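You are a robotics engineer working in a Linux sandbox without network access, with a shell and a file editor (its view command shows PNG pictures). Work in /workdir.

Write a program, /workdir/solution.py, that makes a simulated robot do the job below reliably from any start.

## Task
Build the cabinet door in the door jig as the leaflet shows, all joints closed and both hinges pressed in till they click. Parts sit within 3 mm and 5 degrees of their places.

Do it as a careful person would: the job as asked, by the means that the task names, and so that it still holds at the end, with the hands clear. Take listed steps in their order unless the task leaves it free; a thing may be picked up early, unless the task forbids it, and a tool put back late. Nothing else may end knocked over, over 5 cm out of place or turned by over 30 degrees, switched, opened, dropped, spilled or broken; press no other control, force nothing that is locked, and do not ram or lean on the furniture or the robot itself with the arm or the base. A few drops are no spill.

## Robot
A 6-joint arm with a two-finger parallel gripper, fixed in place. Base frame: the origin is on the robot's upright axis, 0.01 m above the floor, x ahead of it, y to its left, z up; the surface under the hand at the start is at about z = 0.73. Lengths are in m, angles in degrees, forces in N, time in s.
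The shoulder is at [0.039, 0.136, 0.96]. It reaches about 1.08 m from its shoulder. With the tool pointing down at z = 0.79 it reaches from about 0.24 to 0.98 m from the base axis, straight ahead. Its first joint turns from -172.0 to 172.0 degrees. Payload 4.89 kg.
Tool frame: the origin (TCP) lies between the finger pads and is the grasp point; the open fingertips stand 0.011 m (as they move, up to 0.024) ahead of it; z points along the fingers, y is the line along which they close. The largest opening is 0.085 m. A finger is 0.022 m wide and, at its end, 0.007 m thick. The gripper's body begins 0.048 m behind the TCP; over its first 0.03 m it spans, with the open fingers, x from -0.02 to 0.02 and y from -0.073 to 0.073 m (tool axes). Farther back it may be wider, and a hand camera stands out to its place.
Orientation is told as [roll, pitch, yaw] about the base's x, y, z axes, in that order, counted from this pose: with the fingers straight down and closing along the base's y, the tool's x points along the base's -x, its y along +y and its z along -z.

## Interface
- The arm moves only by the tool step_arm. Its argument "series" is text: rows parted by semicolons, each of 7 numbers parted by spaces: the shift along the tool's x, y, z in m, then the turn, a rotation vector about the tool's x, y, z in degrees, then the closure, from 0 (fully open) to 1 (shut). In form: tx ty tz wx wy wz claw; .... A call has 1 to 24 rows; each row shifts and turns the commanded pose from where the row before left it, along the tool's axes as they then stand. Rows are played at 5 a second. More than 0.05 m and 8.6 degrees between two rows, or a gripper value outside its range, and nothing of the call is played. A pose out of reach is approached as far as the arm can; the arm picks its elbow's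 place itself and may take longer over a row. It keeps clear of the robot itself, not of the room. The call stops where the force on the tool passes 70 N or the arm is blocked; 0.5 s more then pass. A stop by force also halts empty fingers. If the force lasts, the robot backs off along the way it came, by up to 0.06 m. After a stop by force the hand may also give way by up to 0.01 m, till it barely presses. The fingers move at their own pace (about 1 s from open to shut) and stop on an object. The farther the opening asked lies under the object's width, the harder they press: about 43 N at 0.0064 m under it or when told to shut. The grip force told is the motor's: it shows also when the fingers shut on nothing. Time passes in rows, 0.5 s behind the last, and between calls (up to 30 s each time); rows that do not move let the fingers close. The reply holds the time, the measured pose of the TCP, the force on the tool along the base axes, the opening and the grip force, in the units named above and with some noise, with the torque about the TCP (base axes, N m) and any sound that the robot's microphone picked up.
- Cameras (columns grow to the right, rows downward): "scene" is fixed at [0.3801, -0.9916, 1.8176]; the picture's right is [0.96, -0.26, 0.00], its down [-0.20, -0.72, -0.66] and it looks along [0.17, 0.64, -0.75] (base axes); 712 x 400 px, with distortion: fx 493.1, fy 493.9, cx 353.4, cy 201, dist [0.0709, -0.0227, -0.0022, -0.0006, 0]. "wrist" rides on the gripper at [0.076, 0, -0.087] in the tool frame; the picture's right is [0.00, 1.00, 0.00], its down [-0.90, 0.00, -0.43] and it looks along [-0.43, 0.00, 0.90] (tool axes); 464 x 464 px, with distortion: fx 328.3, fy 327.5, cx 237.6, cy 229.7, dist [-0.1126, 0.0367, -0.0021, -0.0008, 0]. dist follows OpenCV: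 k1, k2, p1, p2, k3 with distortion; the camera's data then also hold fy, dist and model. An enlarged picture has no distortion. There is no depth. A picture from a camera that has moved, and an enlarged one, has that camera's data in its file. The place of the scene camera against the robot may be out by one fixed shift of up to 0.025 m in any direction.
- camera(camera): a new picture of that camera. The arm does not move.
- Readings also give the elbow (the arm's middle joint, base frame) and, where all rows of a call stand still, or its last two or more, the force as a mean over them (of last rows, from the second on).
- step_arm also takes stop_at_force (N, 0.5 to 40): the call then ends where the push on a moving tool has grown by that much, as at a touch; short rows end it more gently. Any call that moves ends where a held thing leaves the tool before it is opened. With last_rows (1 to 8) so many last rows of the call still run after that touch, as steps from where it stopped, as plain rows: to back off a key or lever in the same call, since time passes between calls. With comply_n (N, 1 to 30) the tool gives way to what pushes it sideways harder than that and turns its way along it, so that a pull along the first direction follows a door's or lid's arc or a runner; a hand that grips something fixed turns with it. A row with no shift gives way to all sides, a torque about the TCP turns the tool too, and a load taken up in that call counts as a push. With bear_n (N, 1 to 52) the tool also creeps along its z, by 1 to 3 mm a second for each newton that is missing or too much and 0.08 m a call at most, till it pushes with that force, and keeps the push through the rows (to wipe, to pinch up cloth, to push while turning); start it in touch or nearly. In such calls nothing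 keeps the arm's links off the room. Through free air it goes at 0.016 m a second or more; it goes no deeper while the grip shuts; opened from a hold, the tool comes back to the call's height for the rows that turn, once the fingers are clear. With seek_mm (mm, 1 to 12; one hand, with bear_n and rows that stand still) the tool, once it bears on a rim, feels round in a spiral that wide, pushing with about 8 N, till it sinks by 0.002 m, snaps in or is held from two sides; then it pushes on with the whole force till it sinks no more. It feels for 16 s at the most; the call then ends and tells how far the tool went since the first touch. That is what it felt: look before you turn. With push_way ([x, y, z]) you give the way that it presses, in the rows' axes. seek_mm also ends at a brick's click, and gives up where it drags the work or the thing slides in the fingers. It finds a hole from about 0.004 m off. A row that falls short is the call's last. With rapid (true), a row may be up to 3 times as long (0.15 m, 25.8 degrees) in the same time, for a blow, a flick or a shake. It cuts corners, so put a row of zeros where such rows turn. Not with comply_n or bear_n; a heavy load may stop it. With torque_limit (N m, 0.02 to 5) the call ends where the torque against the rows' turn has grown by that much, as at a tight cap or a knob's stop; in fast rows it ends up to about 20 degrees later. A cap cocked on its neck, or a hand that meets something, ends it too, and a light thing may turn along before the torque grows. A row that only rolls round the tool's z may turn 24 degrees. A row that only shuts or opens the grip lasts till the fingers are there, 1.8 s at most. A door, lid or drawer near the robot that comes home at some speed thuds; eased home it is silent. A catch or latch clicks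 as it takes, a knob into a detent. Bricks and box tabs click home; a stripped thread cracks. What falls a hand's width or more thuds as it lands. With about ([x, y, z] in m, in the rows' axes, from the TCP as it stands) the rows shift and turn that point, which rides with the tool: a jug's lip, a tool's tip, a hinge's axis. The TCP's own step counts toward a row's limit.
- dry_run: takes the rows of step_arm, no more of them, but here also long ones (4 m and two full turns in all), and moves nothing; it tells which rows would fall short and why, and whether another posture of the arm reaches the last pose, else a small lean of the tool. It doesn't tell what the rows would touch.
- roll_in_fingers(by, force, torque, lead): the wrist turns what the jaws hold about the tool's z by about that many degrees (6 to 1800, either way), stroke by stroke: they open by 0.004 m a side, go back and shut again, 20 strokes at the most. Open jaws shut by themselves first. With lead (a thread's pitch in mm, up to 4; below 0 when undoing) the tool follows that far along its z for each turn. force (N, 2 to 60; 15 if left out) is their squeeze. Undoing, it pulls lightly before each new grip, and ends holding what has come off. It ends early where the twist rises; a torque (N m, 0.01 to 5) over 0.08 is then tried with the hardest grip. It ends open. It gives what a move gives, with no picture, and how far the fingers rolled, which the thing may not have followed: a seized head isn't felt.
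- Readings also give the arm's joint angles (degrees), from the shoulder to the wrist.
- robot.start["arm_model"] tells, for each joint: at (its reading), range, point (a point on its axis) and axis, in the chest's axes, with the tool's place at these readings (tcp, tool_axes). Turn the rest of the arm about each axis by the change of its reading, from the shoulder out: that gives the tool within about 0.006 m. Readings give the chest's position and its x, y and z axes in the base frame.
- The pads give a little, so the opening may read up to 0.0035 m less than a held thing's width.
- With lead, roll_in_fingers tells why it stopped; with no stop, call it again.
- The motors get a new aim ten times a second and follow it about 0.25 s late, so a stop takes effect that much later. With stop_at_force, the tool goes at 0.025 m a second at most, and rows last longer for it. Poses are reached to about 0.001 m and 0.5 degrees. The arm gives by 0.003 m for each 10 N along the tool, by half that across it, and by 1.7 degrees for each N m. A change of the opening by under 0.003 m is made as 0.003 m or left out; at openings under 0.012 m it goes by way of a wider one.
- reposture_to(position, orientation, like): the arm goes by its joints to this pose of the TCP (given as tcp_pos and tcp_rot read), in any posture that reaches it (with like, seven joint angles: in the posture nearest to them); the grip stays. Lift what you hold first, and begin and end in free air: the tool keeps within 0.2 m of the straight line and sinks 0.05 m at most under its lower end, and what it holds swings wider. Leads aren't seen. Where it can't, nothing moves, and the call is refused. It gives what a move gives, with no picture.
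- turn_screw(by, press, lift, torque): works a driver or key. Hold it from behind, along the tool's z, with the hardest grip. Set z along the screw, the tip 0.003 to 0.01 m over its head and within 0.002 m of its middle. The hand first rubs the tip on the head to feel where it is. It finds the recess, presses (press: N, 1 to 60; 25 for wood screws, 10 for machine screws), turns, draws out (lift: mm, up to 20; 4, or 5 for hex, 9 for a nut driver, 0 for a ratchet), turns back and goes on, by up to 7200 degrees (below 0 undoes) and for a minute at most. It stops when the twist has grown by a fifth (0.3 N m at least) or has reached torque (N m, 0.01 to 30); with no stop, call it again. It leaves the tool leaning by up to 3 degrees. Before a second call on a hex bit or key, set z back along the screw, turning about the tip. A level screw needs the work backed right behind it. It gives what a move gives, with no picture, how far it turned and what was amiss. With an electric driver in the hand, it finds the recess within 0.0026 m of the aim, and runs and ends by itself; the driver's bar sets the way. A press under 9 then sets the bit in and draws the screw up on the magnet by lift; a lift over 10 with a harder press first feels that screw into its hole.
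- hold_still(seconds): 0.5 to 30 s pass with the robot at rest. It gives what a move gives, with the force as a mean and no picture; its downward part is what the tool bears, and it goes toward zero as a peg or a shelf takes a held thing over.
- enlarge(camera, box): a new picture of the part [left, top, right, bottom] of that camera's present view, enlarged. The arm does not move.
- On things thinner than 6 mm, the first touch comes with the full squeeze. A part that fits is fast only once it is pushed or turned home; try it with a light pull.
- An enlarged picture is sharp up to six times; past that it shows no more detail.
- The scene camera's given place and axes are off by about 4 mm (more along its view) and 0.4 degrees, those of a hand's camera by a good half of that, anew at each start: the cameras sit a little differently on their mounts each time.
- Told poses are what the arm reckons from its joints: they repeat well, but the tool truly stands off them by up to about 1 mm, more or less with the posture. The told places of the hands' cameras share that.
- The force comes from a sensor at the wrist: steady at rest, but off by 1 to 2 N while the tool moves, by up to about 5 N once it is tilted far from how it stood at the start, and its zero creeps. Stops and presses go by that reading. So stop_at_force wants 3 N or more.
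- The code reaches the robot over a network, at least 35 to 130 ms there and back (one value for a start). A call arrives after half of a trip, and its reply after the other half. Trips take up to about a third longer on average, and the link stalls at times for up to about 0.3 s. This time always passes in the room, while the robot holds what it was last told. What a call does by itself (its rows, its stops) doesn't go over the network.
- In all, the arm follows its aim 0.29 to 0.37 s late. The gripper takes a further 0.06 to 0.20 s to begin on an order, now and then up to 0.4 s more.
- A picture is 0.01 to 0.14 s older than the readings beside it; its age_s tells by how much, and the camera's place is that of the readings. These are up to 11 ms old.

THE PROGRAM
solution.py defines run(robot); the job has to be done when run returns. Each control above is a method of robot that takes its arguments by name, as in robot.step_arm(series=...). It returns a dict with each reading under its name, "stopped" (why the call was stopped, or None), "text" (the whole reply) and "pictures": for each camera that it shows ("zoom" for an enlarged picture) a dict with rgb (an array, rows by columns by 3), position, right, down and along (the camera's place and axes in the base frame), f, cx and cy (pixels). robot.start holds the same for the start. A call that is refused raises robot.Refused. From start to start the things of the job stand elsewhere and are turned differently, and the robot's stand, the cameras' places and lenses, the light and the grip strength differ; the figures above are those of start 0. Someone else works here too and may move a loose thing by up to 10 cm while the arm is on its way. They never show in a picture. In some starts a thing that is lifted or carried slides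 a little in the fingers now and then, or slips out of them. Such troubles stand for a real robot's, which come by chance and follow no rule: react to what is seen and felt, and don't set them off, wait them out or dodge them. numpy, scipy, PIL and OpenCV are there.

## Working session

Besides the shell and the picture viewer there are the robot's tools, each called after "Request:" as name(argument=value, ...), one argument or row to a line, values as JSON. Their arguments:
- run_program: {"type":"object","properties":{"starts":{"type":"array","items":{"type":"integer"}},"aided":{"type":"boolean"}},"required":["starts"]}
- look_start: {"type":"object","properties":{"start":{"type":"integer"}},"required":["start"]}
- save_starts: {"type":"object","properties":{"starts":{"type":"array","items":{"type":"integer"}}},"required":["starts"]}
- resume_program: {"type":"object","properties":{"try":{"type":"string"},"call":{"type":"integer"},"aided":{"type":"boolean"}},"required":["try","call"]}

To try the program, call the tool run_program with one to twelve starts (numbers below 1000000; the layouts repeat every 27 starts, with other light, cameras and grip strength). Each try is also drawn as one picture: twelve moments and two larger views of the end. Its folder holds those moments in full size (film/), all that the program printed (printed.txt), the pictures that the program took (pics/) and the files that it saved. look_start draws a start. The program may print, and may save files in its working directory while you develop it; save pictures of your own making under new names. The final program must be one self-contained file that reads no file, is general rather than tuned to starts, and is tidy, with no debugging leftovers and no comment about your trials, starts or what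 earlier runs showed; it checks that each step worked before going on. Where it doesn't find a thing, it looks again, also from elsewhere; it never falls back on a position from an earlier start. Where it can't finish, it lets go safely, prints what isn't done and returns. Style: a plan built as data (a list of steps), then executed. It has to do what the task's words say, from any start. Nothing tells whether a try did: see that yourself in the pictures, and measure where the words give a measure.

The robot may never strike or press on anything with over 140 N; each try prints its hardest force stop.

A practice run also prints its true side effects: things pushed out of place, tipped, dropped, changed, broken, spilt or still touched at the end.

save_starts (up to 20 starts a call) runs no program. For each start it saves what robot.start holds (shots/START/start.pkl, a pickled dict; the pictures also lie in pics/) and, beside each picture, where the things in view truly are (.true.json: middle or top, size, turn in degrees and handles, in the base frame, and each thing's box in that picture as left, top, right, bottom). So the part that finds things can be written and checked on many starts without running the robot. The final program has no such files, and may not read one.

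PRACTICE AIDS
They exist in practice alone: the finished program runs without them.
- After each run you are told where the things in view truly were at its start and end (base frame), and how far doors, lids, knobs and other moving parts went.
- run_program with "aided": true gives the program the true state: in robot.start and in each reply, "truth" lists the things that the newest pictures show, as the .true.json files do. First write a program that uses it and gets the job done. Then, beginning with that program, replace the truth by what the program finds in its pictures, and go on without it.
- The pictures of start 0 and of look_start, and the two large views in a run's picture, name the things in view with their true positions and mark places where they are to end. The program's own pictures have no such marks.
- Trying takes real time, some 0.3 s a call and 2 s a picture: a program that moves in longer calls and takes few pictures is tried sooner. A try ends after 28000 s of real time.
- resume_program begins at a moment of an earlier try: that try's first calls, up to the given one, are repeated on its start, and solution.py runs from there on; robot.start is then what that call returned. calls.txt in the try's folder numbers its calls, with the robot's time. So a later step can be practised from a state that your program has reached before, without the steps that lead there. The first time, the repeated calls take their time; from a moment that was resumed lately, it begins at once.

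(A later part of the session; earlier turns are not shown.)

```bash
cd /workdir && cat src/e_eye.py src/f_find.py src/g_room.py
```

```text
# ---------------------------------------------------------------- seeing

class Thing:
    """A shape at a pose: in the base frame, or in the tool frame while it is held."""

    def __init__(self, shape, place, held=False):
        self.shape, self.pose, self.held = shape, place, held
        self.seat = None

    @property
    def middle(self):
        return apply(self.pose, self.shape.middle)

    def place(self, tool):
        """Its pose in the base frame while the tool has this pose."""
        return tool @ self.pose if self.held else self.pose


def sample(image, pixels):
    """The image at these (column, row) places; they come as a table of two dimensions."""
    return cv2.remap(image, pixels.astype(np.float32), None, cv2.INTER_LINEAR, borderMode=cv2.BORDER_REPLICATE)


def ramp(values, start, end):
    return np.clip((values - start) / (end - start), 0, 1)


def spread(millimetres, degrees):
    """Six standard deviations of a pose; each argument is one number or one for each axis."""
    return np.r_[np.broadcast_to(millimetres, 3) * MM, np.radians(np.broadcast_to(degrees, 3))]


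class View:
    """An undistorted picture of the hand camera. Views of one stand were taken without moving."""

    def __init__(self, picture, gap, stand):
        self.rgb, self.f, self.stand = picture["rgb"], picture["f"], stand
        self.centre = np.array([picture["cx"], picture["cy"]]) - 0.5
        axes = np.c_[picture["right"], picture["down"], picture["along"]]
        self.told = pose(Rotation.from_matrix(axes).as_matrix(), picture["position"])
        self.tool = self.told @ inv(CAMERA)
        solids = hand_solids(round(gap / MM))
        dark = cv2.blur(self.rgb.max(2), (3, 3)) < 66
        fingers = (self._beside(solids[:8]) == 0) | (dark & (self._beside(solids[:11]) < self.f * 0.05))
        self.clear = np.pad(cv2.distanceTransform(np.uint8(~fingers), cv2.DIST_L2, 3)[3:-3, 3:-3] > 3 + self.f * 0.008, 3)

    def _beside(self, solids):
        """How far each pixel lies from these solids of the hand."""
        free = np.ones(self.rgb.shape[:2], np.uint8)
        for solid in solids:
            corners = apply(inv(CAMERA), solid.corners)
            corners[:, 2] = np.maximum(corners[:, 2], 0.01)
            cv2.fillConvexPoly(free, cv2.convexHull(self.project(corners).astype(np.int32)), 0)
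        return cv2.distanceTransform(free, cv2.DIST_L2, 3)

    def develop(self, bench):
        """Work out tones for edges and the share of each colour, against the bench's colour."""
        rgb = self.rgb.astype(np.float32)
        red, green, blue = cv2.split(np.log((cv2.GaussianBlur(rgb, (0, 0), 0.9) + 8) / np.float32(bench + 8)))
        light = cv2.GaussianBlur(rgb.mean(2), (0, 0), 0.6) / np.float32(bench.mean())
        cool, leafy = blue - red, green - (red + blue) / 2
        lit = ramp(light, 0.1, 0.7)
        self.tones = cv2.merge([light, 1.5 * cool * lit, 3 * leafy * lit])
        plain = ramp(leafy, 0.04, 0.015)
        self.colours = cv2.merge([ramp(cool, 0.07, 0.13) * ramp(cool, 0.31, 0.25) * plain * lit,
                                  ramp(cool, 0.13, 0.08) * ramp(light, 0.98, 1.18) * plain,
                                  ramp(leafy, 0.03, 0.065) * ramp(light, 0.1, 0.3),
                                  ramp(cool, 0.18, 0.26) * plain * lit])
        self.clear[3:-3, 3:-3] |= cv2.dilate(self.colours[3:-3, 3:-3, GREEN], np.ones((25, 1), np.uint8)) > 0.8

    def project(self, points):
        return self.f * points[..., :2] / np.maximum(points[..., 2:], 1e-3) + self.centre

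    def shows(self, pixels):
        columns, rows = np.clip(pixels.round(), 0, len(self.clear) - 1).astype(int).T
        return self.clear[rows, columns]


class Eye:
    """Fits things to views. It also learns how the camera truly sits on its mount."""

    def __init__(self):
        self.mount = np.eye(4)

    def camera(self, view):
        return view.told @ self.mount

    def relative(self, view, thing):
        """The thing's pose in the camera's frame."""
        return inv(self.camera(view)) @ thing.place(view.tool)

    def unhidden(self, view, thing, points, scene):
        """Which of the thing's points are in the picture and behind nothing of the scene."""
        camera = self.camera(view)
        eye, points = camera[:3, 3], apply(thing.place(view.tool), points)
        local = apply(inv(camera), points)
        seen = view.shows(view.project(local)) & (local[:, 2] > 0.03)
        rays = unit(points - eye)
        for other in scene:
            T = other.place(view.tool)
            toward = apply(T, other.shape.middle) - eye
            near = seen & ((rays @ toward) ** 2 > toward @ toward - other.shape.radius ** 2)
            if near.any():
                back = inv(T)
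                seen[near] = ~other.shape.hides(apply(back, eye), apply(back, points[near]))
        return seen

    def visible_edges(self, view, thing, scene):
        """Indices of the edge points that the view shows, and which of them lie close beside another edge."""
        shape, T = thing.shape, self.relative(view, thing)
        rays = inv(T)[:3, 3] - shape.points
        facing = (shape.normals * rays).sum(2) > 0
        outline = facing[0] != facing[1]
        sideways = unit(np.cross(rays, shape.tangents))
        widths = np.abs((shape.across * sideways).sum(2)) * view.f / np.linalg.norm(rays, axis=1)
        crowded = (facing & (widths > 0.7) & (widths < 2.5)).any(0)
        level = np.abs((unit(rays) * shape.tangents).sum(1)) < 0.95
        chosen = np.flatnonzero((outline | (facing[0] & shape.sharp)) & level)
        chosen = chosen[self.unhidden(view, thing, shape.points[chosen], {thing, *scene})]
        return chosen, crowded[chosen]

    @staticmethod
    def match(view, shape, T, chosen, reach):
        """Search across the edges, reach metres to each side, for the picture's own edges.

        Returns the points in the camera's frame, the search directions, the offsets found and the
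        reach in pixels, and the contrast found.
        """
        local = apply(T, shape.points[chosen])
        pixels = view.project(local)
        along = unit(view.project(local + 1e-4 * shape.tangents[chosen] @ T[:3, :3].T) - pixels)
        normal = along[:, ::-1] * [1, -1]
        window = np.clip(reach * view.f / np.median(local[:, 2]), 1.5, 45)
        steps = np.arange(-int(window) - 3, int(window) + 4)
        lines = pixels[:, None] + steps[:, None] * normal[:, None]
        profile = sum(sample(view.tones, lines + side * along[:, None]) for side in (-1.3, 0, 1.3)) / 3
        slope = np.linalg.norm(profile[:, 2:] - profile[:, :-2], axis=2)
        before, here, after = slope[:, :-2], slope[:, 1:-1], slope[:, 2:]
        offsets = steps[2:-2] + np.clip((after - before) / np.maximum(2 * (2 * here - before - after), 1e-6), -0.5, 0.5)
        contrast = here / (profile[:, 2:-2, 0] + 0.25)
        merit = np.sqrt(np.minimum(contrast, 0.3)) * np.exp(-0.7 * (offsets / window) ** 2)
        halo = here < 0.35 * cv2.dilate(slope, np.ones((1, 7), np.uint8))[:, 1:-1]
        merit *= (here >= before) & (here > after) & ~halo & (np.abs(offsets) <= window)
        if shape.colour == GREEN:
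            merit *= cv2.dilate(sample(view.colours, lines)[..., GREEN], np.ones((1, 5), np.uint8))[:, 2:-2] > 0.4
        best = np.arange(len(merit)), merit.argmax(1)
        return local, normal, offsets[best], window, contrast[best] * (merit[best] > 0)

    def fit(self, things, views, scene, reaches, leeway=None, learn_mount=False, sway=spread(0.25, 0.04)):
        """Move the things till their edges lie on those in the views, searching by reaches (mm) in turn.

        Each thing may be off by its leeway and each stand of the arm by the sway (see spread).
        Returns how the last stand is off, in the camera's frame.
        """
        leeway = leeway or {}
        stands = sorted({view.stand for view in views})
        deviations = np.r_[np.ravel([leeway.get(thing, spread(10, 6)) for thing in things]),
                           np.tile(sway, len(stands)),
                           spread((2.5, 2.5, 6), 0.3) if learn_mount else spread(1e-4, 1e-5)]
        gone = np.zeros((len(deviations) // 6, 6))
        for round_, reach in enumerate(reaches):
            if round_ % 3 == 0:
                pairs = [(i, view, *self.visible_edges(view, thing, [*scene, *things]))
                         for i, thing in enumerate(things) for view in views]
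            matrix, pull = np.diag(deviations ** -2), -gone.ravel() / deviations ** 2
            for i, view, chosen, crowded in pairs:
                if len(chosen) < 4:
                    continue
                thing, k = things[i], len(things) + stands.index(view.stand)
                T = self.relative(view, thing) if thing.held else twist(-gone[k]) @ self.relative(view, thing)
                local, normal, offsets, window, contrast = self.match(view, thing.shape, T, chosen, reach * MM)
                scale = view.f / local[:, 2]
                rate = np.c_[normal, -(normal * local[:, :2]).sum(1) / local[:, 2]] * scale[:, None]
                own = rate @ T[:3, :3]
                by_camera = -np.c_[rate, np.cross(local, rate)]
                jacobian = np.c_[own, np.cross(thing.shape.points[chosen], own), by_camera * (not thing.held), by_camera]
                weights = ramp(contrast, 0.015, 0.08) / (1 + (offsets / (0.4 * window)) ** 2) ** 1.5
                variance = 0.3 ** 2 + crowded + (0.15 * MM * scale) ** 2 + (0.1 * window) ** 2
                kind = thing.shape.lengthwise[chosen].astype(int)
                weights /= variance * np.maximum(np.bincount(kind, weights) / 30, 1)[kind]
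                columns = (6 * np.array([i, k, len(gone) - 1])[:, None] + np.arange(6)).ravel()
                matrix[np.ix_(columns, columns)] += jacobian.T @ (jacobian * weights[:, None])
                pull[columns] += jacobian.T @ (weights * offsets)
            change = np.linalg.solve(matrix, pull).reshape(-1, 6)
            gone += change
            for thing, step in zip(things, change):
                thing.pose = thing.pose @ twist(step)
            if learn_mount:
                self.mount = self.mount @ twist(change[-1])
        return twist(gone[-2])

    def support(self, thing, views, scene):
        """From 0 to 1: how well the thing's lengthwise edges, and its others, lie on edges in the views."""
        hits, shown = np.zeros((2, len(thing.shape.points)))
        for view in views:
            chosen, _ = self.visible_edges(view, thing, scene)
            if len(chosen):
                *_, offsets, window, contrast = self.match(view, thing.shape, self.relative(view, thing), chosen, 0.9 * MM)
                hits[chosen] += ramp(contrast, 0.02, 0.07) * ramp(np.abs(offsets) / window, 1, 0.5)
                shown[chosen] += 1
        kinds = thing.shape.lengthwise, ~thing.shape.lengthwise
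        return np.sqrt(np.prod([(hits[kind].sum() + 2) / (shown[kind].sum() + 5) for kind in kinds]))

    def likeness(self, thing, views, scene):
        """From 0 to 1: how well edges and colour in the views bear the thing out."""
        shape, shares = thing.shape, [np.zeros(2)]
        for view in views:
            T = self.relative(view, thing)
            points = shape.skin[(unit(inv(T)[:3, 3] - shape.skin) * shape.skin_normals).sum(1) > 0.45]
            points = points[self.unhidden(view, thing, points, {thing, *scene})]
            if len(points):
                shares.append(sample(view.colours, view.project(apply(T, points))[None])[0, :, shape.colour])
        enough = 0.3 if shape.colour == GREY else 0.6
        return self.support(thing, views, scene) * ramp(np.concatenate(shares).mean(), 0.05, enough)


class Evidence:
    """Edges and colours of several views, gathered in level layers over a patch of the bench."""

    CELL, LAYER, DIRECTIONS = 2.5 * MM, 6 * MM, 12

    def __init__(self, eye, views, low, high, level, depth=13):
        self.low, self.level, self.taken = np.asarray(low, float), level, []
        self.size = np.ceil((np.asarray(high) - low) / self.CELL).astype(int)
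        self.layers = np.array([self._layer(eye, views, level + i * self.LAYER) for i in range(depth)])

    def _layer(self, eye, views, height):
        total = np.zeros((self.size[1], self.size[0], 7), np.float32)
        for view in views:
            T = inv(eye.camera(view)) @ shift(*self.low, height)
            lens = np.array([[view.f, 0, view.centre[0]], [0, view.f, view.centre[1]], [0, 0, 1]])
            mapping = lens @ (T[:3, [0, 1, 3]] * [self.CELL, self.CELL, 1])
            tones, colours, clear = (cv2.warpPerspective(image, mapping, tuple(self.size), flags=cv2.INTER_LINEAR | cv2.WARP_INVERSE_MAP)
                                     for image in (view.tones, view.colours, view.clear.astype(np.float32)))
            dx, dy = cv2.Sobel(tones, -1, 1, 0, scale=0.25), cv2.Sobel(tones, -1, 0, 1, scale=0.25)
            ones = np.ones((1, 3), np.float32)
            cosine, sine = cv2.transform(dx * dx - dy * dy, ones), cv2.transform(2 * dx * dy, ones)
            strength = cv2.magnitude(cosine, sine) + 0.09 ** 2
            clear = cv2.erode(clear, None)
            total += cv2.merge([cosine / strength, sine / strength, colours, np.ones_like(clear)]) * clear[..., None]
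        cosine, sine, *colours, _ = cv2.split(total / (total[..., 6:] + 0.3))
        angles = 2 * np.pi * np.arange(self.DIRECTIONS, dtype=np.float32) / self.DIRECTIONS
        edges = [cosine * np.cos(a) + sine * np.sin(a) for a in angles]
        edges = [(edge + cv2.dilate(edge, None)) / 2 for edge in edges]
        return (np.clip(edges + colours, 0, 1) * 255).astype(np.uint8)

    def erase(self, thing):
        """Take out the edges and the colour that a found thing accounts for; others may still lie under it."""
        self.taken.append((thing.shape.solids, thing.pose))
        mask = np.zeros(self.layers.shape[2:], np.uint8)
        for solid in thing.shape.solids:
            cells = (apply(thing.pose, solid.corners)[:, :2] - self.low) / self.CELL
            cv2.fillConvexPoly(mask, cv2.convexHull(cells.round().astype(np.int32)), 1)
        covered = cv2.dilate(mask, None) > 0
        if thing.shape is not JIG:
            self.layers[:, :self.DIRECTIONS, covered] = 55
        self.layers[:, self.DIRECTIONS + thing.shape.colour, covered] = 100

    def _pattern(self, shape, posture):
        """Edge points (as many lengthwise as crosswise), their directions and skin points, as seen from above."""
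        eye = apply(inv(posture), 10 * Z)
        top = len(self.layers) - 0.5

        def in_sight(points, wanted):
            return np.flatnonzero(wanted & (apply(posture, points)[:, 2] < top * self.LAYER) & ~shape.hides(eye, points))

        up = posture[2, :3]
        facing = shape.normals @ up > 0.05
        flat = np.abs(shape.tangents @ up) < 0.6
        plain = in_sight(shape.points, ((facing[0] != facing[1]) | (facing[0] & shape.sharp)) & flat)
        kinds = [plain[shape.lengthwise[plain] == kind] for kind in (True, False)]
        edges = np.concatenate([evenly(kind if len(kind) else plain, 32) for kind in kinds])
        skin = evenly(in_sight(shape.skin, shape.skin_normals @ up > 0.5), 24)
        tangents = shape.tangents[edges] @ posture[:3, :3].T
        return apply(posture, shape.points[edges]), heading(tangents.T) + 90, apply(posture, shape.skin[skin])

    def _mean(self, points, channel, cells):
        """For each cell, the mean evidence at these points about it."""
        _, channels, rows, columns = self.layers.shape
        x, y, layer = (points / [self.CELL, self.CELL, self.LAYER]).round().astype(int).T
        offsets = ((layer * channels + channel) * rows + y) * columns + x
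        return self.layers.ravel().take(offsets[:, None] + cells, mode="clip").mean(0) / 255

    def guesses(self, shape, count, postures=None, yaws=(0, 360)):
        """The likeliest poses of the shape, well apart from each other."""
        columns, colour = self.size[0], self.DIRECTIONS + shape.colour
        found = []
        for posture in postures or lying_poses(shape):
            edges, normals, skin = self._pattern(shape, posture)
            anchor = skin[np.linalg.norm(skin - skin.mean(0), axis=1).argmin()]
            coloured = (self.layers[round(anchor[2] / self.LAYER), colour] > 100).astype(np.uint8)
            cells = np.flatnonzero(cv2.dilate(coloured, None, iterations=12))
            cells = cells[(cells // columns + cells % columns) % 2 == 0]
            for yaw in np.arange(*yaws, min(7, np.degrees(2 * self.CELL / shape.radius))):
                T = turn(Z, yaw) @ shift(-anchor[0], -anchor[1])
                turned_edges, turned_skin = apply(T, edges), apply(T, skin)
                direction = ((normals + yaw) / 180 * self.DIRECTIONS).round().astype(int) % self.DIRECTIONS
                likely = cells[self._mean(turned_skin[::3], colour, cells) > 0.2]
                likely = likely[np.argsort(-self._mean(turned_edges[::4], direction[::4], likely))[:300]]
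                scores = np.sqrt(self._mean(turned_edges[:32], direction[:32], likely) * self._mean(turned_skin, colour, likely)
                                 * self._mean(turned_edges[32:], direction[32:], likely))
                for i in np.argsort(-scores)[:6]:
                    place = self.low + np.array([likely[i] % columns, likely[i] // columns]) * self.CELL
                    found.append((scores[i], shift(*place, self.level) @ T @ posture))
        kept, taken = [], boxes(*self.taken) if self.taken else None
        for _, T in sorted(found, key=lambda item: -item[0])[:2500]:
            rivals = [other for other in kept if np.linalg.norm(apply(T, shape.middle) - apply(other, shape.middle)) < 0.03]
            reached = shape is LEAFLET or np.linalg.norm(T[:2, 3]) < 1.15
            if reached and len(rivals) < 4 and all(mismatch(shape, T, other) > 10 * MM for other in rivals):
                if taken is None or box_gap(boxes((shape.solids[:3], T)), taken) > -overlap_allowed(shape) - 4 * MM:
                    kept.append(T)
            if len(kept) == count:
                break
        return kept


def overlap_allowed(shape):
    """How deep the boxes of a thing may seem to lie in those of others."""
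    return (14 if shape in (HINGE, LEAFLET, SLAT, SLAT_BLOCK) else 4) * MM


def mismatch(shape, A, B):
    """How far the shape's corners lie apart between two poses, twins counting as the same."""
    return min(np.linalg.norm(apply(A @ twin, shape.corners) - apply(B, shape.corners), axis=1).max()
               for twin in shape.twins)


# ---------------------------------------------------------------- keeping clear

Boxes = namedtuple("Boxes", "middles axes halves")


def boxes(*placed):
    """The boxes round the solids of each (solids, pose)."""
    rows = [(apply(T, solid.middle), T[:3, :3], solid.half) for solids, T in placed for solid in solids]
    return Boxes(*map(np.array, zip(*rows)))


def carried(group, T):
    return Boxes(apply(T, group.middles), T[:3, :3] @ group.axes, group.halves)


def boxes_of(thing, place=None):
    return boxes((thing.shape.solids, thing.pose if place is None else place))


@functools.lru_cache(maxsize=None)
def hand_boxes(gap_mm):
    return boxes((hand_solids(gap_mm), np.eye(4)))


def ball_gaps(middles, radii, group):
    """The distance from each ball to each box."""
    local = np.einsum("abi,bij->abj", middles[:, None] - group.middles, group.axes)
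    return np.linalg.norm(np.maximum(np.abs(local) - group.halves, 0), axis=2) - radii[:, None]


def box_gap(first, second, enough=0.05):
    """The least distance between two groups of boxes, up to enough; below zero where they overlap."""
    i, j = np.nonzero(ball_gaps(first.middles, np.linalg.norm(first.halves, axis=1), second) < enough)
    if not len(i):
        return enough
    A, B = first.axes[i].transpose(0, 2, 1), second.axes[j].transpose(0, 2, 1)
    axes = unit(np.concatenate([A, B, np.cross(A[:, :, None], B[:, None]).reshape(-1, 9, 3) + 1e-9], axis=1))
    gaps = np.abs(axes @ (first.middles[i] - second.middles[j])[..., None])
    gaps -= np.abs(axes @ first.axes[i]) @ first.halves[i, :, None] + np.abs(axes @ second.axes[j]) @ second.halves[j, :, None]
    return min(enough, gaps.max(1).min())


class Room:
    """Tells how far the robot, with what it holds, keeps from the bench and the things on it."""

    def __init__(self, kinematics, level, things):
        self.kinematics = kinematics
        self.things = boxes(*[(thing.shape.solids, thing.pose) for thing in things]) if things else None
        top = Boxes(np.array([[1.3, 0, level - 0.5]]), np.eye(3)[None], np.array([[1, 2, 0.5]]))
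        self.all = Boxes(*map(np.concatenate, zip(top, self.things))) if things else top

    def clearance(self, tool, gap, load=None):
        """Below zero where the pose is out of reach or touches. The load is boxes in the tool frame."""
        q = self.kinematics.angles(tool)
        if q is None:
            return -1.0
        middles, radii = self.kinematics.balls(q)
        hand = carried(hand_boxes(round(gap / MM)), tool)
        gaps = [ball_gaps(middles, radii, self.all).min() - 5 * MM, box_gap(hand, self.all),
                ball_gaps(middles[:10], radii[:10], hand).min()]
        if load is not None:
            load = carried(load, tool)
            gaps += [box_gap(load, self.all), ball_gaps(middles, radii, load).min()]
        return min(gaps)

    def passes(self, poses, gap, load, margin):
        return all(self.clearance(T, gap, load) >= margin for T in poses)

    def swing(self, A, B):
        """Poses from A to B with all joints turning evenly, or None."""
        start, end = self.kinematics.angles(A, slack=5), self.kinematics.angles(B)
        if start is None or end is None:
            return None
        fine = [self.kinematics.tool(q) for q in np.linspace(start, end, int(np.abs(end - start).max()) + 2)[1:-1]]
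        poses = [A]
        for T, following in zip(fine, fine[1:] + [B]):
            distance, angle = apart(poses[-1], following)
            if distance > 0.042 or angle > 7:
                poses.append(T)
        return poses[1:] + [B]

    def route(self, start, goal, gap, load):
        """Poses of a free way from start to goal, or None."""
        margin = np.clip(min(self.clearance(T, gap, load) for T in (start, goal)) - 2 * MM, 1 * MM, 0.025)

        def raised(T):
            inward = -unit(T[:3, 3] * [1, 1, 0])
            ways = [[T] + line(T, moved(T, up * Z + back * inward), 0.04)
                    for up, back in ((0.07, 0), (0.15, 0), (0.05, 0.1), (0.15, 0.12), (0.25, 0), (0.25, 0.08),
                                     (0.33, 0.05), (0.3, 0.2), (0.1, 0.22))]
            least = min(margin, self.clearance(T, gap, load))
            return [[T]] + [way for way in ways if self.passes(way[1:], gap, load, max(least, -0.01))]

        def stops(A, B):
            yield []
            dice = np.random.default_rng(0)
            ends = self.kinematics.angles(A, slack=5), self.kinematics.angles(B)
            for _ in range(8 if all(q is not None for q in ends) else 0):
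                yield [self.kinematics.tool(np.mean(ends, 0) + dice.normal([0, -20, 10, 0, 0, 0], [20, 12, 15, 25, 10, 40]))]

        pairs = sorted(itertools.product(raised(start), raised(goal)), key=lambda pair: len(pair[0]) + len(pair[1]))
        searches = [(out, home, stops(out[-1], home[-1])) for out, home in pairs]
        for _ in range(9):
            for out, home, choices in searches:
                corners = [out[-1], *next(choices, []), home[-1]]
                legs = [self.swing(a, b) for a, b in zip(corners, corners[1:])]
                if all(leg and self.passes(leg[::3] + leg[1::3] + leg[2::3], gap, load, margin) for leg in legs):
                    way = out + [T for leg in legs for T in leg] + home[-2::-1]
                    halves = [between(a, b, share) for a, b in zip(way, way[1:]) for share in (0.33, 0.67)]
                    if self.passes(halves[2:], gap, load, margin / 2):
                        return way[1:]
        return None
```

```bash
cd /workdir && cat src/h_bench.py src/i_grips.py
```

```text
# ---------------------------------------------------------------- the bench

COARSE = (8, 7, 6, 5, 4, 3, 2.5, 2, 1.5)
FINE = (3, 2.5, 2, 1.5, 1, 0.8, 0.6, 0.5)
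STANDING = spread((10, 10, 0.4), (0.1, 0.1, 6))
PARTS = PLAIN_STILE, HINGE_STILE, END_RAIL, CENTER_RAIL, SLAT, HINGE
FURNITURE = JIG, RAIL_BLOCK, SLAT_BLOCK, SLAT_ROW
BENCH_AREA = (0.33, -0.9), (1.25, 0.72)
SWEEP = ([(0.62, y, 0, 8) for y in (0.34, 0.08, -0.18, -0.44)] + [(0.83, y, 0, -6) for y in (-0.44, -0.18, 0.08, 0.34)]
         + [(0.7, y, 75, -4) for y in (0.38, 0.16, -0.06, -0.3)] + [(0.72, y, -85, -4) for y in (-0.5, -0.26, -0.02, 0.22)]
         + [(0.72, y, -160, -4) for y in (0.1, -0.14)])


def believable(shape):
    """The likeness from which a thing counts as seen."""
    return {HINGE: 0.42, JIG: 0.3, LEAFLET: 0.15, SLAT_BLOCK: 0.15, SLAT: 0.42}.get(shape, 0.5)


def gazing(point, distance, yaw, pitch):
    """The tool pose that has the point amid the part of the picture that the fingers leave free."""
    camera = tool_down(yaw, pitch) @ CAMERA
    ray = unit(camera[:3, 2] - 0.2 * camera[:3, 1])
    return pose(camera[:3, :3], point - distance * ray) @ inv(CAMERA)


class Bench:
    """What stands where, and the looking and travelling that keep this knowledge fresh."""

    def __init__(self, robot):
        self.robot, self.arm, self.eye = robot, Arm(robot), Eye()
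        self.things, self.level = [], 0.8
        self.tint = self.jig = self.area = self.last_seen = None
        self.stands = itertools.count()

    def all(self, *shapes):
        return [thing for thing in self.things if thing.shape in shapes]

    def loose(self, *shapes):
        return [thing for thing in self.all(*shapes) if thing.seat is None]

    @property
    def held(self):
        return next((thing for thing in self.things if thing.held), None)

    def room(self, without=(), extra=()):
        things = [thing for thing in self.things if not thing.held and thing not in without]
        return Room(self.arm.kinematics, self.level, things + list(extra))

    def travel(self, goal):
        load = boxes_of(self.held) if self.held else None
        way = self.room().route(self.arm.aim, goal, self.arm.gap, load)
        if way is None:
            raise Setback("there is no free way for the arm")
        if load is not None:
            before = ([self.arm.aim] + way)[-2]
            way = [between(self.arm.aim, way[0], 0.35), *way[:-1], between(before, goal, 0.65), goal]
        if not self.arm.play(way, rest=2):
            raise Setback(f"the arm was stopped on its way ({self.arm.reading['stopped']})")

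    # ---- pictures

    def snap(self, *subjects):
        """Views from where the arm stands: the whole picture, and one enlarged on each set of points in it."""
        frames, lens = [[0, 0, 464, 464]], self.robot.start["pictures"]["wrist"]
        for points in subjects:
            local = apply(inv(self.arm.at @ CAMERA @ self.eye.mount), points)
            flat = np.clip(local[:, :2] / np.maximum(local[:, 2:], 0.02), -0.8, 0.8)
            square = (flat ** 2).sum(1, keepdims=True)
            pixels = lens["f"] * flat * (1 + lens["dist"][0] * square + lens["dist"][1] * square ** 2) + (lens["cx"], lens["cy"])
            half = np.clip(np.ptp(pixels, axis=0).max() / 2 + 14, 40, 232)
            middle = np.clip((pixels.min(0) + pixels.max(0)) / 2, half, 464 - half)
            if half < 190 and np.abs(flat.mean(0)).max() < 0.7:
                frames.append([int(v) for v in (*(middle - half), *(middle + half))])
        stand = next(self.stands)
        views = [View(self.robot.enlarge(camera="wrist", box=frame)["pictures"]["zoom"], self.arm.gap, stand) for frame in frames]
        for view in views if self.tint is not None else ():
            view.develop(self.tint)
        return views

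    def sweep(self, turned=0):
        """Views of the whole bench from high above."""
        self.arm.opening = OPEN
        views = []
        for x, y, yaw, pitch in SWEEP:
            tool = gazing((x, y, 0.74), 0.43, yaw + turned, pitch)
            if self.room().clearance(tool, OPEN) > 0.01:
                self.travel(tool)
                views += self.snap()
        return views

    def stands_for(self, thing, count, distance, sides=()):
        """Tool poses that show the thing from well apart, if possible also from the given sides."""
        room, options = self.room(), []
        marks = apply(thing.pose, evenly(thing.shape.skin, 30))
        others = [(inv(other.pose), other) for other in self.things
                  if other is not thing and np.linalg.norm(other.middle - thing.middle) < other.shape.radius + distance]
        for yaw, pitch in itertools.product(range(-150, 151, 30), (22, 5, -15)):
            for reach in (distance, distance + 0.08, distance + 0.16):
                tool = gazing(thing.middle, reach, yaw, pitch)
                eye = (tool @ CAMERA)[:3, 3]
                ray = unit(thing.middle - eye)
                if room.clearance(tool, OPEN) > 0.02:
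                    hidden = np.zeros(len(marks), bool)
                    for back, other in others:
                        hidden |= other.shape.hides(apply(back, eye), apply(back, marks))
                    options.append((tool, ray, 2 * hidden.mean() + 2 * (reach - distance), self.arm.kinematics.angles(tool)))
                    break
        chosen, rays, q = [], [], self.arm.angles
        for side in [*sides, *[np.zeros(3)] * count][:min(count, len(options))]:
            def cost(option):
                parted = min([np.linalg.norm(option[1] - ray) for ray in rays], default=0)
                return option[2] + 2 * option[1] @ side - 2 * min(parted, 0.75) + np.abs(option[3] - q).max() / 250
            tool, ray, _, q = options.pop(min(range(len(options)), key=lambda i: cost(options[i])))
            chosen.append(tool)
            rays.append(ray)
        return chosen

    def look_at(self, thing, count=2, distance=0.25, sides=(), enlarged=True):
        stands, views = self.stands_for(thing, count, distance, sides), []
        while stands:
            turns = [np.abs(self.arm.kinematics.angles(tool) - self.arm.angles).max() for tool in stands]
            self.travel(stands.pop(int(np.argmin(turns))))
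            if self.arm.gap < OPEN - 2 * MM:
                self.arm.set_opening(OPEN)
            views += self.snap(*[apply(thing.pose, thing.shape.corners)] * enlarged)
        return views

    # ---- finding

    def showing(self, thing, views, scene, least=0.15, most=8):
        """Those views that show the thing best, and at least this share of it."""
        def shown(view):
            share = self.eye.unhidden(view, thing, marks, scene).mean()
            return (share > least) * share / np.linalg.norm(self.eye.camera(view)[:3, 3] - thing.middle)

        marks = evenly(thing.shape.skin, 40)
        shares = [shown(view) for view in views]
        return [views[i] for i in np.argsort(shares)[::-1][:most] if shares[i] > 0]

    def fitted(self, shape, place, views, reaches=COARSE, instead=None, leeway=spread(10, 6)):
        """A thing fitted from this pose and its likeness, which is nil where it would lie inside another."""
        thing, scene = Thing(shape, place), [other for other in self.things if other is not instead]
        views, wanted = self.showing(thing, views, scene), min(3, len(views))
        self.eye.fit([thing], views, scene, reaches, {thing: STANDING if shape in FURNITURE else leeway})
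        sunk = -box_gap(boxes_of(thing), self.room(without=[instead, *self.all(LEAFLET)]).all)
        return thing, self.eye.likeness(thing, views, scene) * (sunk < overlap_allowed(shape)) * min(1, len(views) / wanted)

    def likeliest(self, evidence, views, shapes, count=10, **search):
        """The thing of these shapes that the views bear out best, or None."""
        tried = [self.fitted(shape, T, views) for shape in shapes for T in evidence.guesses(shape, count, **search)]
        thing, likeness = max(tried, key=lambda pair: pair[1], default=(None, 0))
        return thing if thing and likeness > believable(thing.shape) else None

    def evidence(self, views):
        evidence = Evidence(self.eye, views, *BENCH_AREA, self.level)
        for thing in self.things:
            if thing.seat is None or thing.shape is PLAIN_STILE:
                evidence.erase(thing)
        return evidence

    def find_level(self, views):
        """The bench's height and, roughly, the camera's seat, from the hinge stile that lies flat on the bench."""
        postures = [shift(z=lift) @ resting_poses(HINGE_STILE)[0] for lift in np.arange(0, 0.07, Evidence.LAYER)]
        tried = []
        for place in Evidence(self.eye, views, *BENCH_AREA, 0.705, 17).guesses(HINGE_STILE, 4, postures):
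            for end_for_end in (0, 180):
                eye, stile = Eye(), Thing(HINGE_STILE, place @ turn(Y, end_for_end))
                eye.fit([stile], views, [], (12, 12, 10) + COARSE, {stile: spread(10, (0.3, 6, 0.3))}, learn_mount=True)
                tried.append((eye.likeness(stile, views, []), eye, stile))
        likeness, eye, stile = max(tried, key=lambda item: item[0], default=(0, None, None))
        if likeness < believable(HINGE_STILE):
            raise Setback("the bench was not found")
        self.eye, self.level = eye, stile.middle[2] - 9.5 * MM

    def missing(self):
        return [shape for shape, count in KIT.items() if len(self.all(shape)) < count]

    def add_rack(self, row, views):
        """Add the slat block and its slats. The row found may be out by a slot: its end slats tell."""
        def ends_seen(place):
            return min(self.fitted(SLAT, place @ RACK_SLOTS[i], views, COARSE[3:])[1] for i in (0, -1))

        place = max((row.pose @ shift(y=slots * 36 * MM) for slots in (0, 1, -1)), key=ends_seen)
        self.things += [Thing(SLAT_BLOCK, place)] + [Thing(SLAT, place @ slot) for slot in RACK_SLOTS]

    def find_missing(self, views):
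        """Add what the views show of the things not found yet. Returns the names of needed ones still missing."""
        evidence = self.evidence(views)
        if SLAT_BLOCK in self.missing() and (row := self.likeliest(evidence, views, [SLAT_ROW], 8)):
            self.add_rack(row, views)
        searches = [([shape], {"count": 5, "postures": resting_poses(shape)[:1]}) for shape in (HINGE_STILE, PLAIN_STILE, JIG, RAIL_BLOCK)]
        searches += [([LEAFLET], {"count": 4, "yaws": (-135, -45)}), ([HINGE_STILE, PLAIN_STILE], {})]
        searches += [([END_RAIL, CENTER_RAIL], {}), ([HINGE], {"count": 20}), ([SLAT], {"count": 20})]
        for shapes, search in searches:
            while thing := self.likeliest(evidence, views, [shape for shape in shapes if shape in self.missing()], **search):
                self.things.append(thing)
                evidence.erase(thing)
        return [shape.name for shape in self.missing() if shape not in (LEAFLET, RAIL_BLOCK)]

    def forget_moved(self, views):
        """Forget the loose things that the views ought to show and do not."""
        for thing in self.loose(*PARTS, RAIL_BLOCK):
            if len(self.showing(thing, views, [other for other in self.things if other is not thing], least=0.6)) > 1:
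                if self.fitted(thing.shape, thing.pose, views, FINE, instead=thing)[1] < 0.5 * believable(thing.shape):
                    self.things.remove(thing)

    def lose(self, thing, why):
        """Strike a part off, to be looked for again about where it was."""
        self.things.remove(thing)
        self.last_seen = apply(thing.place(self.arm.at), thing.shape.middle)
        raise Setback(f"the {thing.shape.name} {why}")

    def find_again(self):
        """Look for lost parts: round where one was last seen, then all over the bench."""
        spot = Thing(HINGE, shift(*self.last_seen[:2], self.level + 0.02))
        for look in (lambda: self.look_at(spot, 5, 0.36, enlarged=False), self.sweep, lambda: self.sweep(turned=35)):
            views = look()
            self.forget_moved(views)
            missing = self.find_missing(views)
            if not missing:
                self.last_seen = None
                return
        raise GiveUp("not found again: " + ", ".join(missing))

    def orient_jig(self, views):
        """Turn the jig's frame so that its label, which marks the hinge side, lies toward -Y."""
        strip = np.array([(x, y, 0) for x in range(-62, 63, 4) for y in (-40, -28)]) * MM

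        def whiteness(T):
            shares = [np.zeros(5)]
            for view in views:
                pixels = view.project(apply(inv(self.eye.camera(view)) @ T, strip))
                shares.append(sample(view.colours, pixels[None])[0, view.shows(pixels), GREY])
            return np.concatenate(shares).mean()

        self.jig.pose = max((self.jig.pose, self.jig.pose @ turn(Z, 180)), key=whiteness)

    def calibrate(self, views):
        """Learn the camera's seat and the bench's height from the large things, seen from all round."""
        large = self.all(JIG, PLAIN_STILE, HINGE_STILE, RAIL_BLOCK, END_RAIL, CENTER_RAIL)
        self.eye.fit(large, views, self.things, FINE, learn_mount=True)
        feet = [2 * thing.middle[2] - np.sort(apply(thing.pose, thing.shape.corners)[:, 2])[-4:].mean()
                for thing in self.all(PLAIN_STILE, HINGE_STILE, RAIL_BLOCK)]
        self.level = float(np.median(feet))
        self.jig.pose = shift(*self.jig.pose[:2, 3], self.level + 12 * MM) @ turn(Z, heading(self.jig.pose[:3, 0]))
        self.eye.fit([self.jig], views, self.things, FINE, {self.jig: spread((2, 2, 0.05), (0.01, 0.01, 1))})
        slats = self.all(SLAT)
        self.eye.fit(slats, views, self.things, COARSE[3:], {slat: spread((4, 1, 1), 0.3) for slat in slats})

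    def identify(self, views):
        self.tint = np.median(np.vstack([view.rgb[view.clear][::7] for view in views]), axis=0)
        for view in views:
            view.develop(self.tint)
        self.find_level(views)
        return self.find_missing(views)

    def survey(self):
        """Find the jig and every part."""
        self.things, self.level = [], 0.8
        views = self.sweep()
        if self.identify(views):
            views += self.sweep(turned=35)
            if missing := self.find_missing(views):
                raise Setback("not found: " + ", ".join(missing))
        self.jig, = self.all(JIG)
        self.jig.seat = SEATS["jig"]
        along = self.jig.pose[:3, 0]
        ends = [apply(self.jig.pose, block((end * 70, end * 220), (-110, 45), (0, 30)).corners) for end in (1, -1)]
        for tool in sorted(self.stands_for(self.jig, 3, 0.34, (along, -along)), key=lambda T: -self.arm.kinematics.angles(T)[5]):
            self.travel(tool)
            views += self.snap(*ends)
        self.orient_jig(views)
        self.calibrate(views)
        corners = np.vstack([apply(thing.pose, thing.shape.corners) for thing in self.things])
        self.area = ConvexHull(corners[corners[:, 2] < self.level + 0.02, :2]).equations


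# ---------------------------------------------------------------- grips

Grip = namedtuple("Grip", "tool width inward cost")


def pinches(middle, size, closing, inward, offsets, tilts, depths):
    """Grips on a bar (mm), each with the tool's pose in the part's frame.

    The fingers close along one of the bar's axes and come in along another, tilted about the first.
    Offsets along the third axis, tilts and depths come as {value: cost}.
    """
    width, lengthwise = np.abs(closing) @ size * MM, np.abs(np.cross(closing, inward))
    grips = []
    for offset, tilt, depth, side in itertools.product(offsets, tilts, depths, (1, -1)):
        sine, cosine = np.sin(np.radians(tilt)), np.cos(np.radians(tilt))
        along = cosine * inward + sine * lengthwise
        tip = middle + offset * lengthwise + (depth - 11 * abs(sine) - np.abs(inward) @ size / 2) * inward
        axes = np.c_[np.cross(side * closing, along), side * closing, along]
        tool = pose(axes, tip * MM - finger_reach(width) * along)
        grips.append(Grip(tool, width, inward, offsets[offset] + tilts[tilt] + depths[depth]))
    return grips


def either_way(costs):
    return {sign * value: cost for value, cost in costs.items() for sign in (1, -1)}


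@functools.lru_cache(maxsize=None)
def grips_for(shape):
    """All grips on the shape, the best first."""
    origin, grips = np.zeros(3), []
    for way in (1, -1):
        if shape in (PLAIN_STILE, HINGE_STILE):
            size, tilts = (390, 19, 50), either_way({0: 0, 20: 1})
            grips += pinches(origin, size, Y, way * Z, either_way({30: 0, 0: 1, 50: 2}), tilts, {22: 0, 14: 1})
            grips += pinches(origin, size, Z, way * Y, either_way({0: 0, 30: 0.2, 50: 2}), tilts, {12: 0})
        elif shape in (END_RAIL, CENTER_RAIL):
            size = (np.ptp(shape.corners[:, 0]) / MM, 19, 144)
            offsets, tilts = either_way({0: 0, 20: 0.2, 40: 0.8, 58: 2}), either_way({45: 0, 30: 0.1, 15: 0.2, 0: 0.2, 60: 1})
            grips += pinches(origin, size, X, way * Y, offsets, tilts, {16.5: 0, 12: 2, 7: 4})
            grips += pinches(origin, size, Y, way * X, offsets, tilts, {28: 0, 16: 1.5})
        elif shape is SLAT:
            size = (139, 6, 39.5)
            grips += pinches(origin, size, Y, way * Z, {0: 0}, {0: 0}, {13: 0})
            grips += pinches(origin, size, Z, way * Y, either_way({0: 0, 25: 1}), {0: 0}, {4.5: 0})
        else:
            arm, size = np.array([0, -37, 8.5]), (17.5, 51, 13.9)
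            tilts = {45: 0, 30: 0.5, 60: 0.5, 15: 1, 0: 1.5, -15: 2, -30: 2.5, -45: 3}
            grips += pinches(arm, size, X, way * Z, {10: 0, 0: 0.5, -10: 1.5}, tilts, {16: 0, 12: 1})
    if shape is HINGE:
        grips += pinches(arm, size, X, Y, {0: 0}, either_way({0: 1, 20: 0.5, 40: 0}), {32: 0})
    return sorted(grips, key=lambda grip: grip.cost)
```

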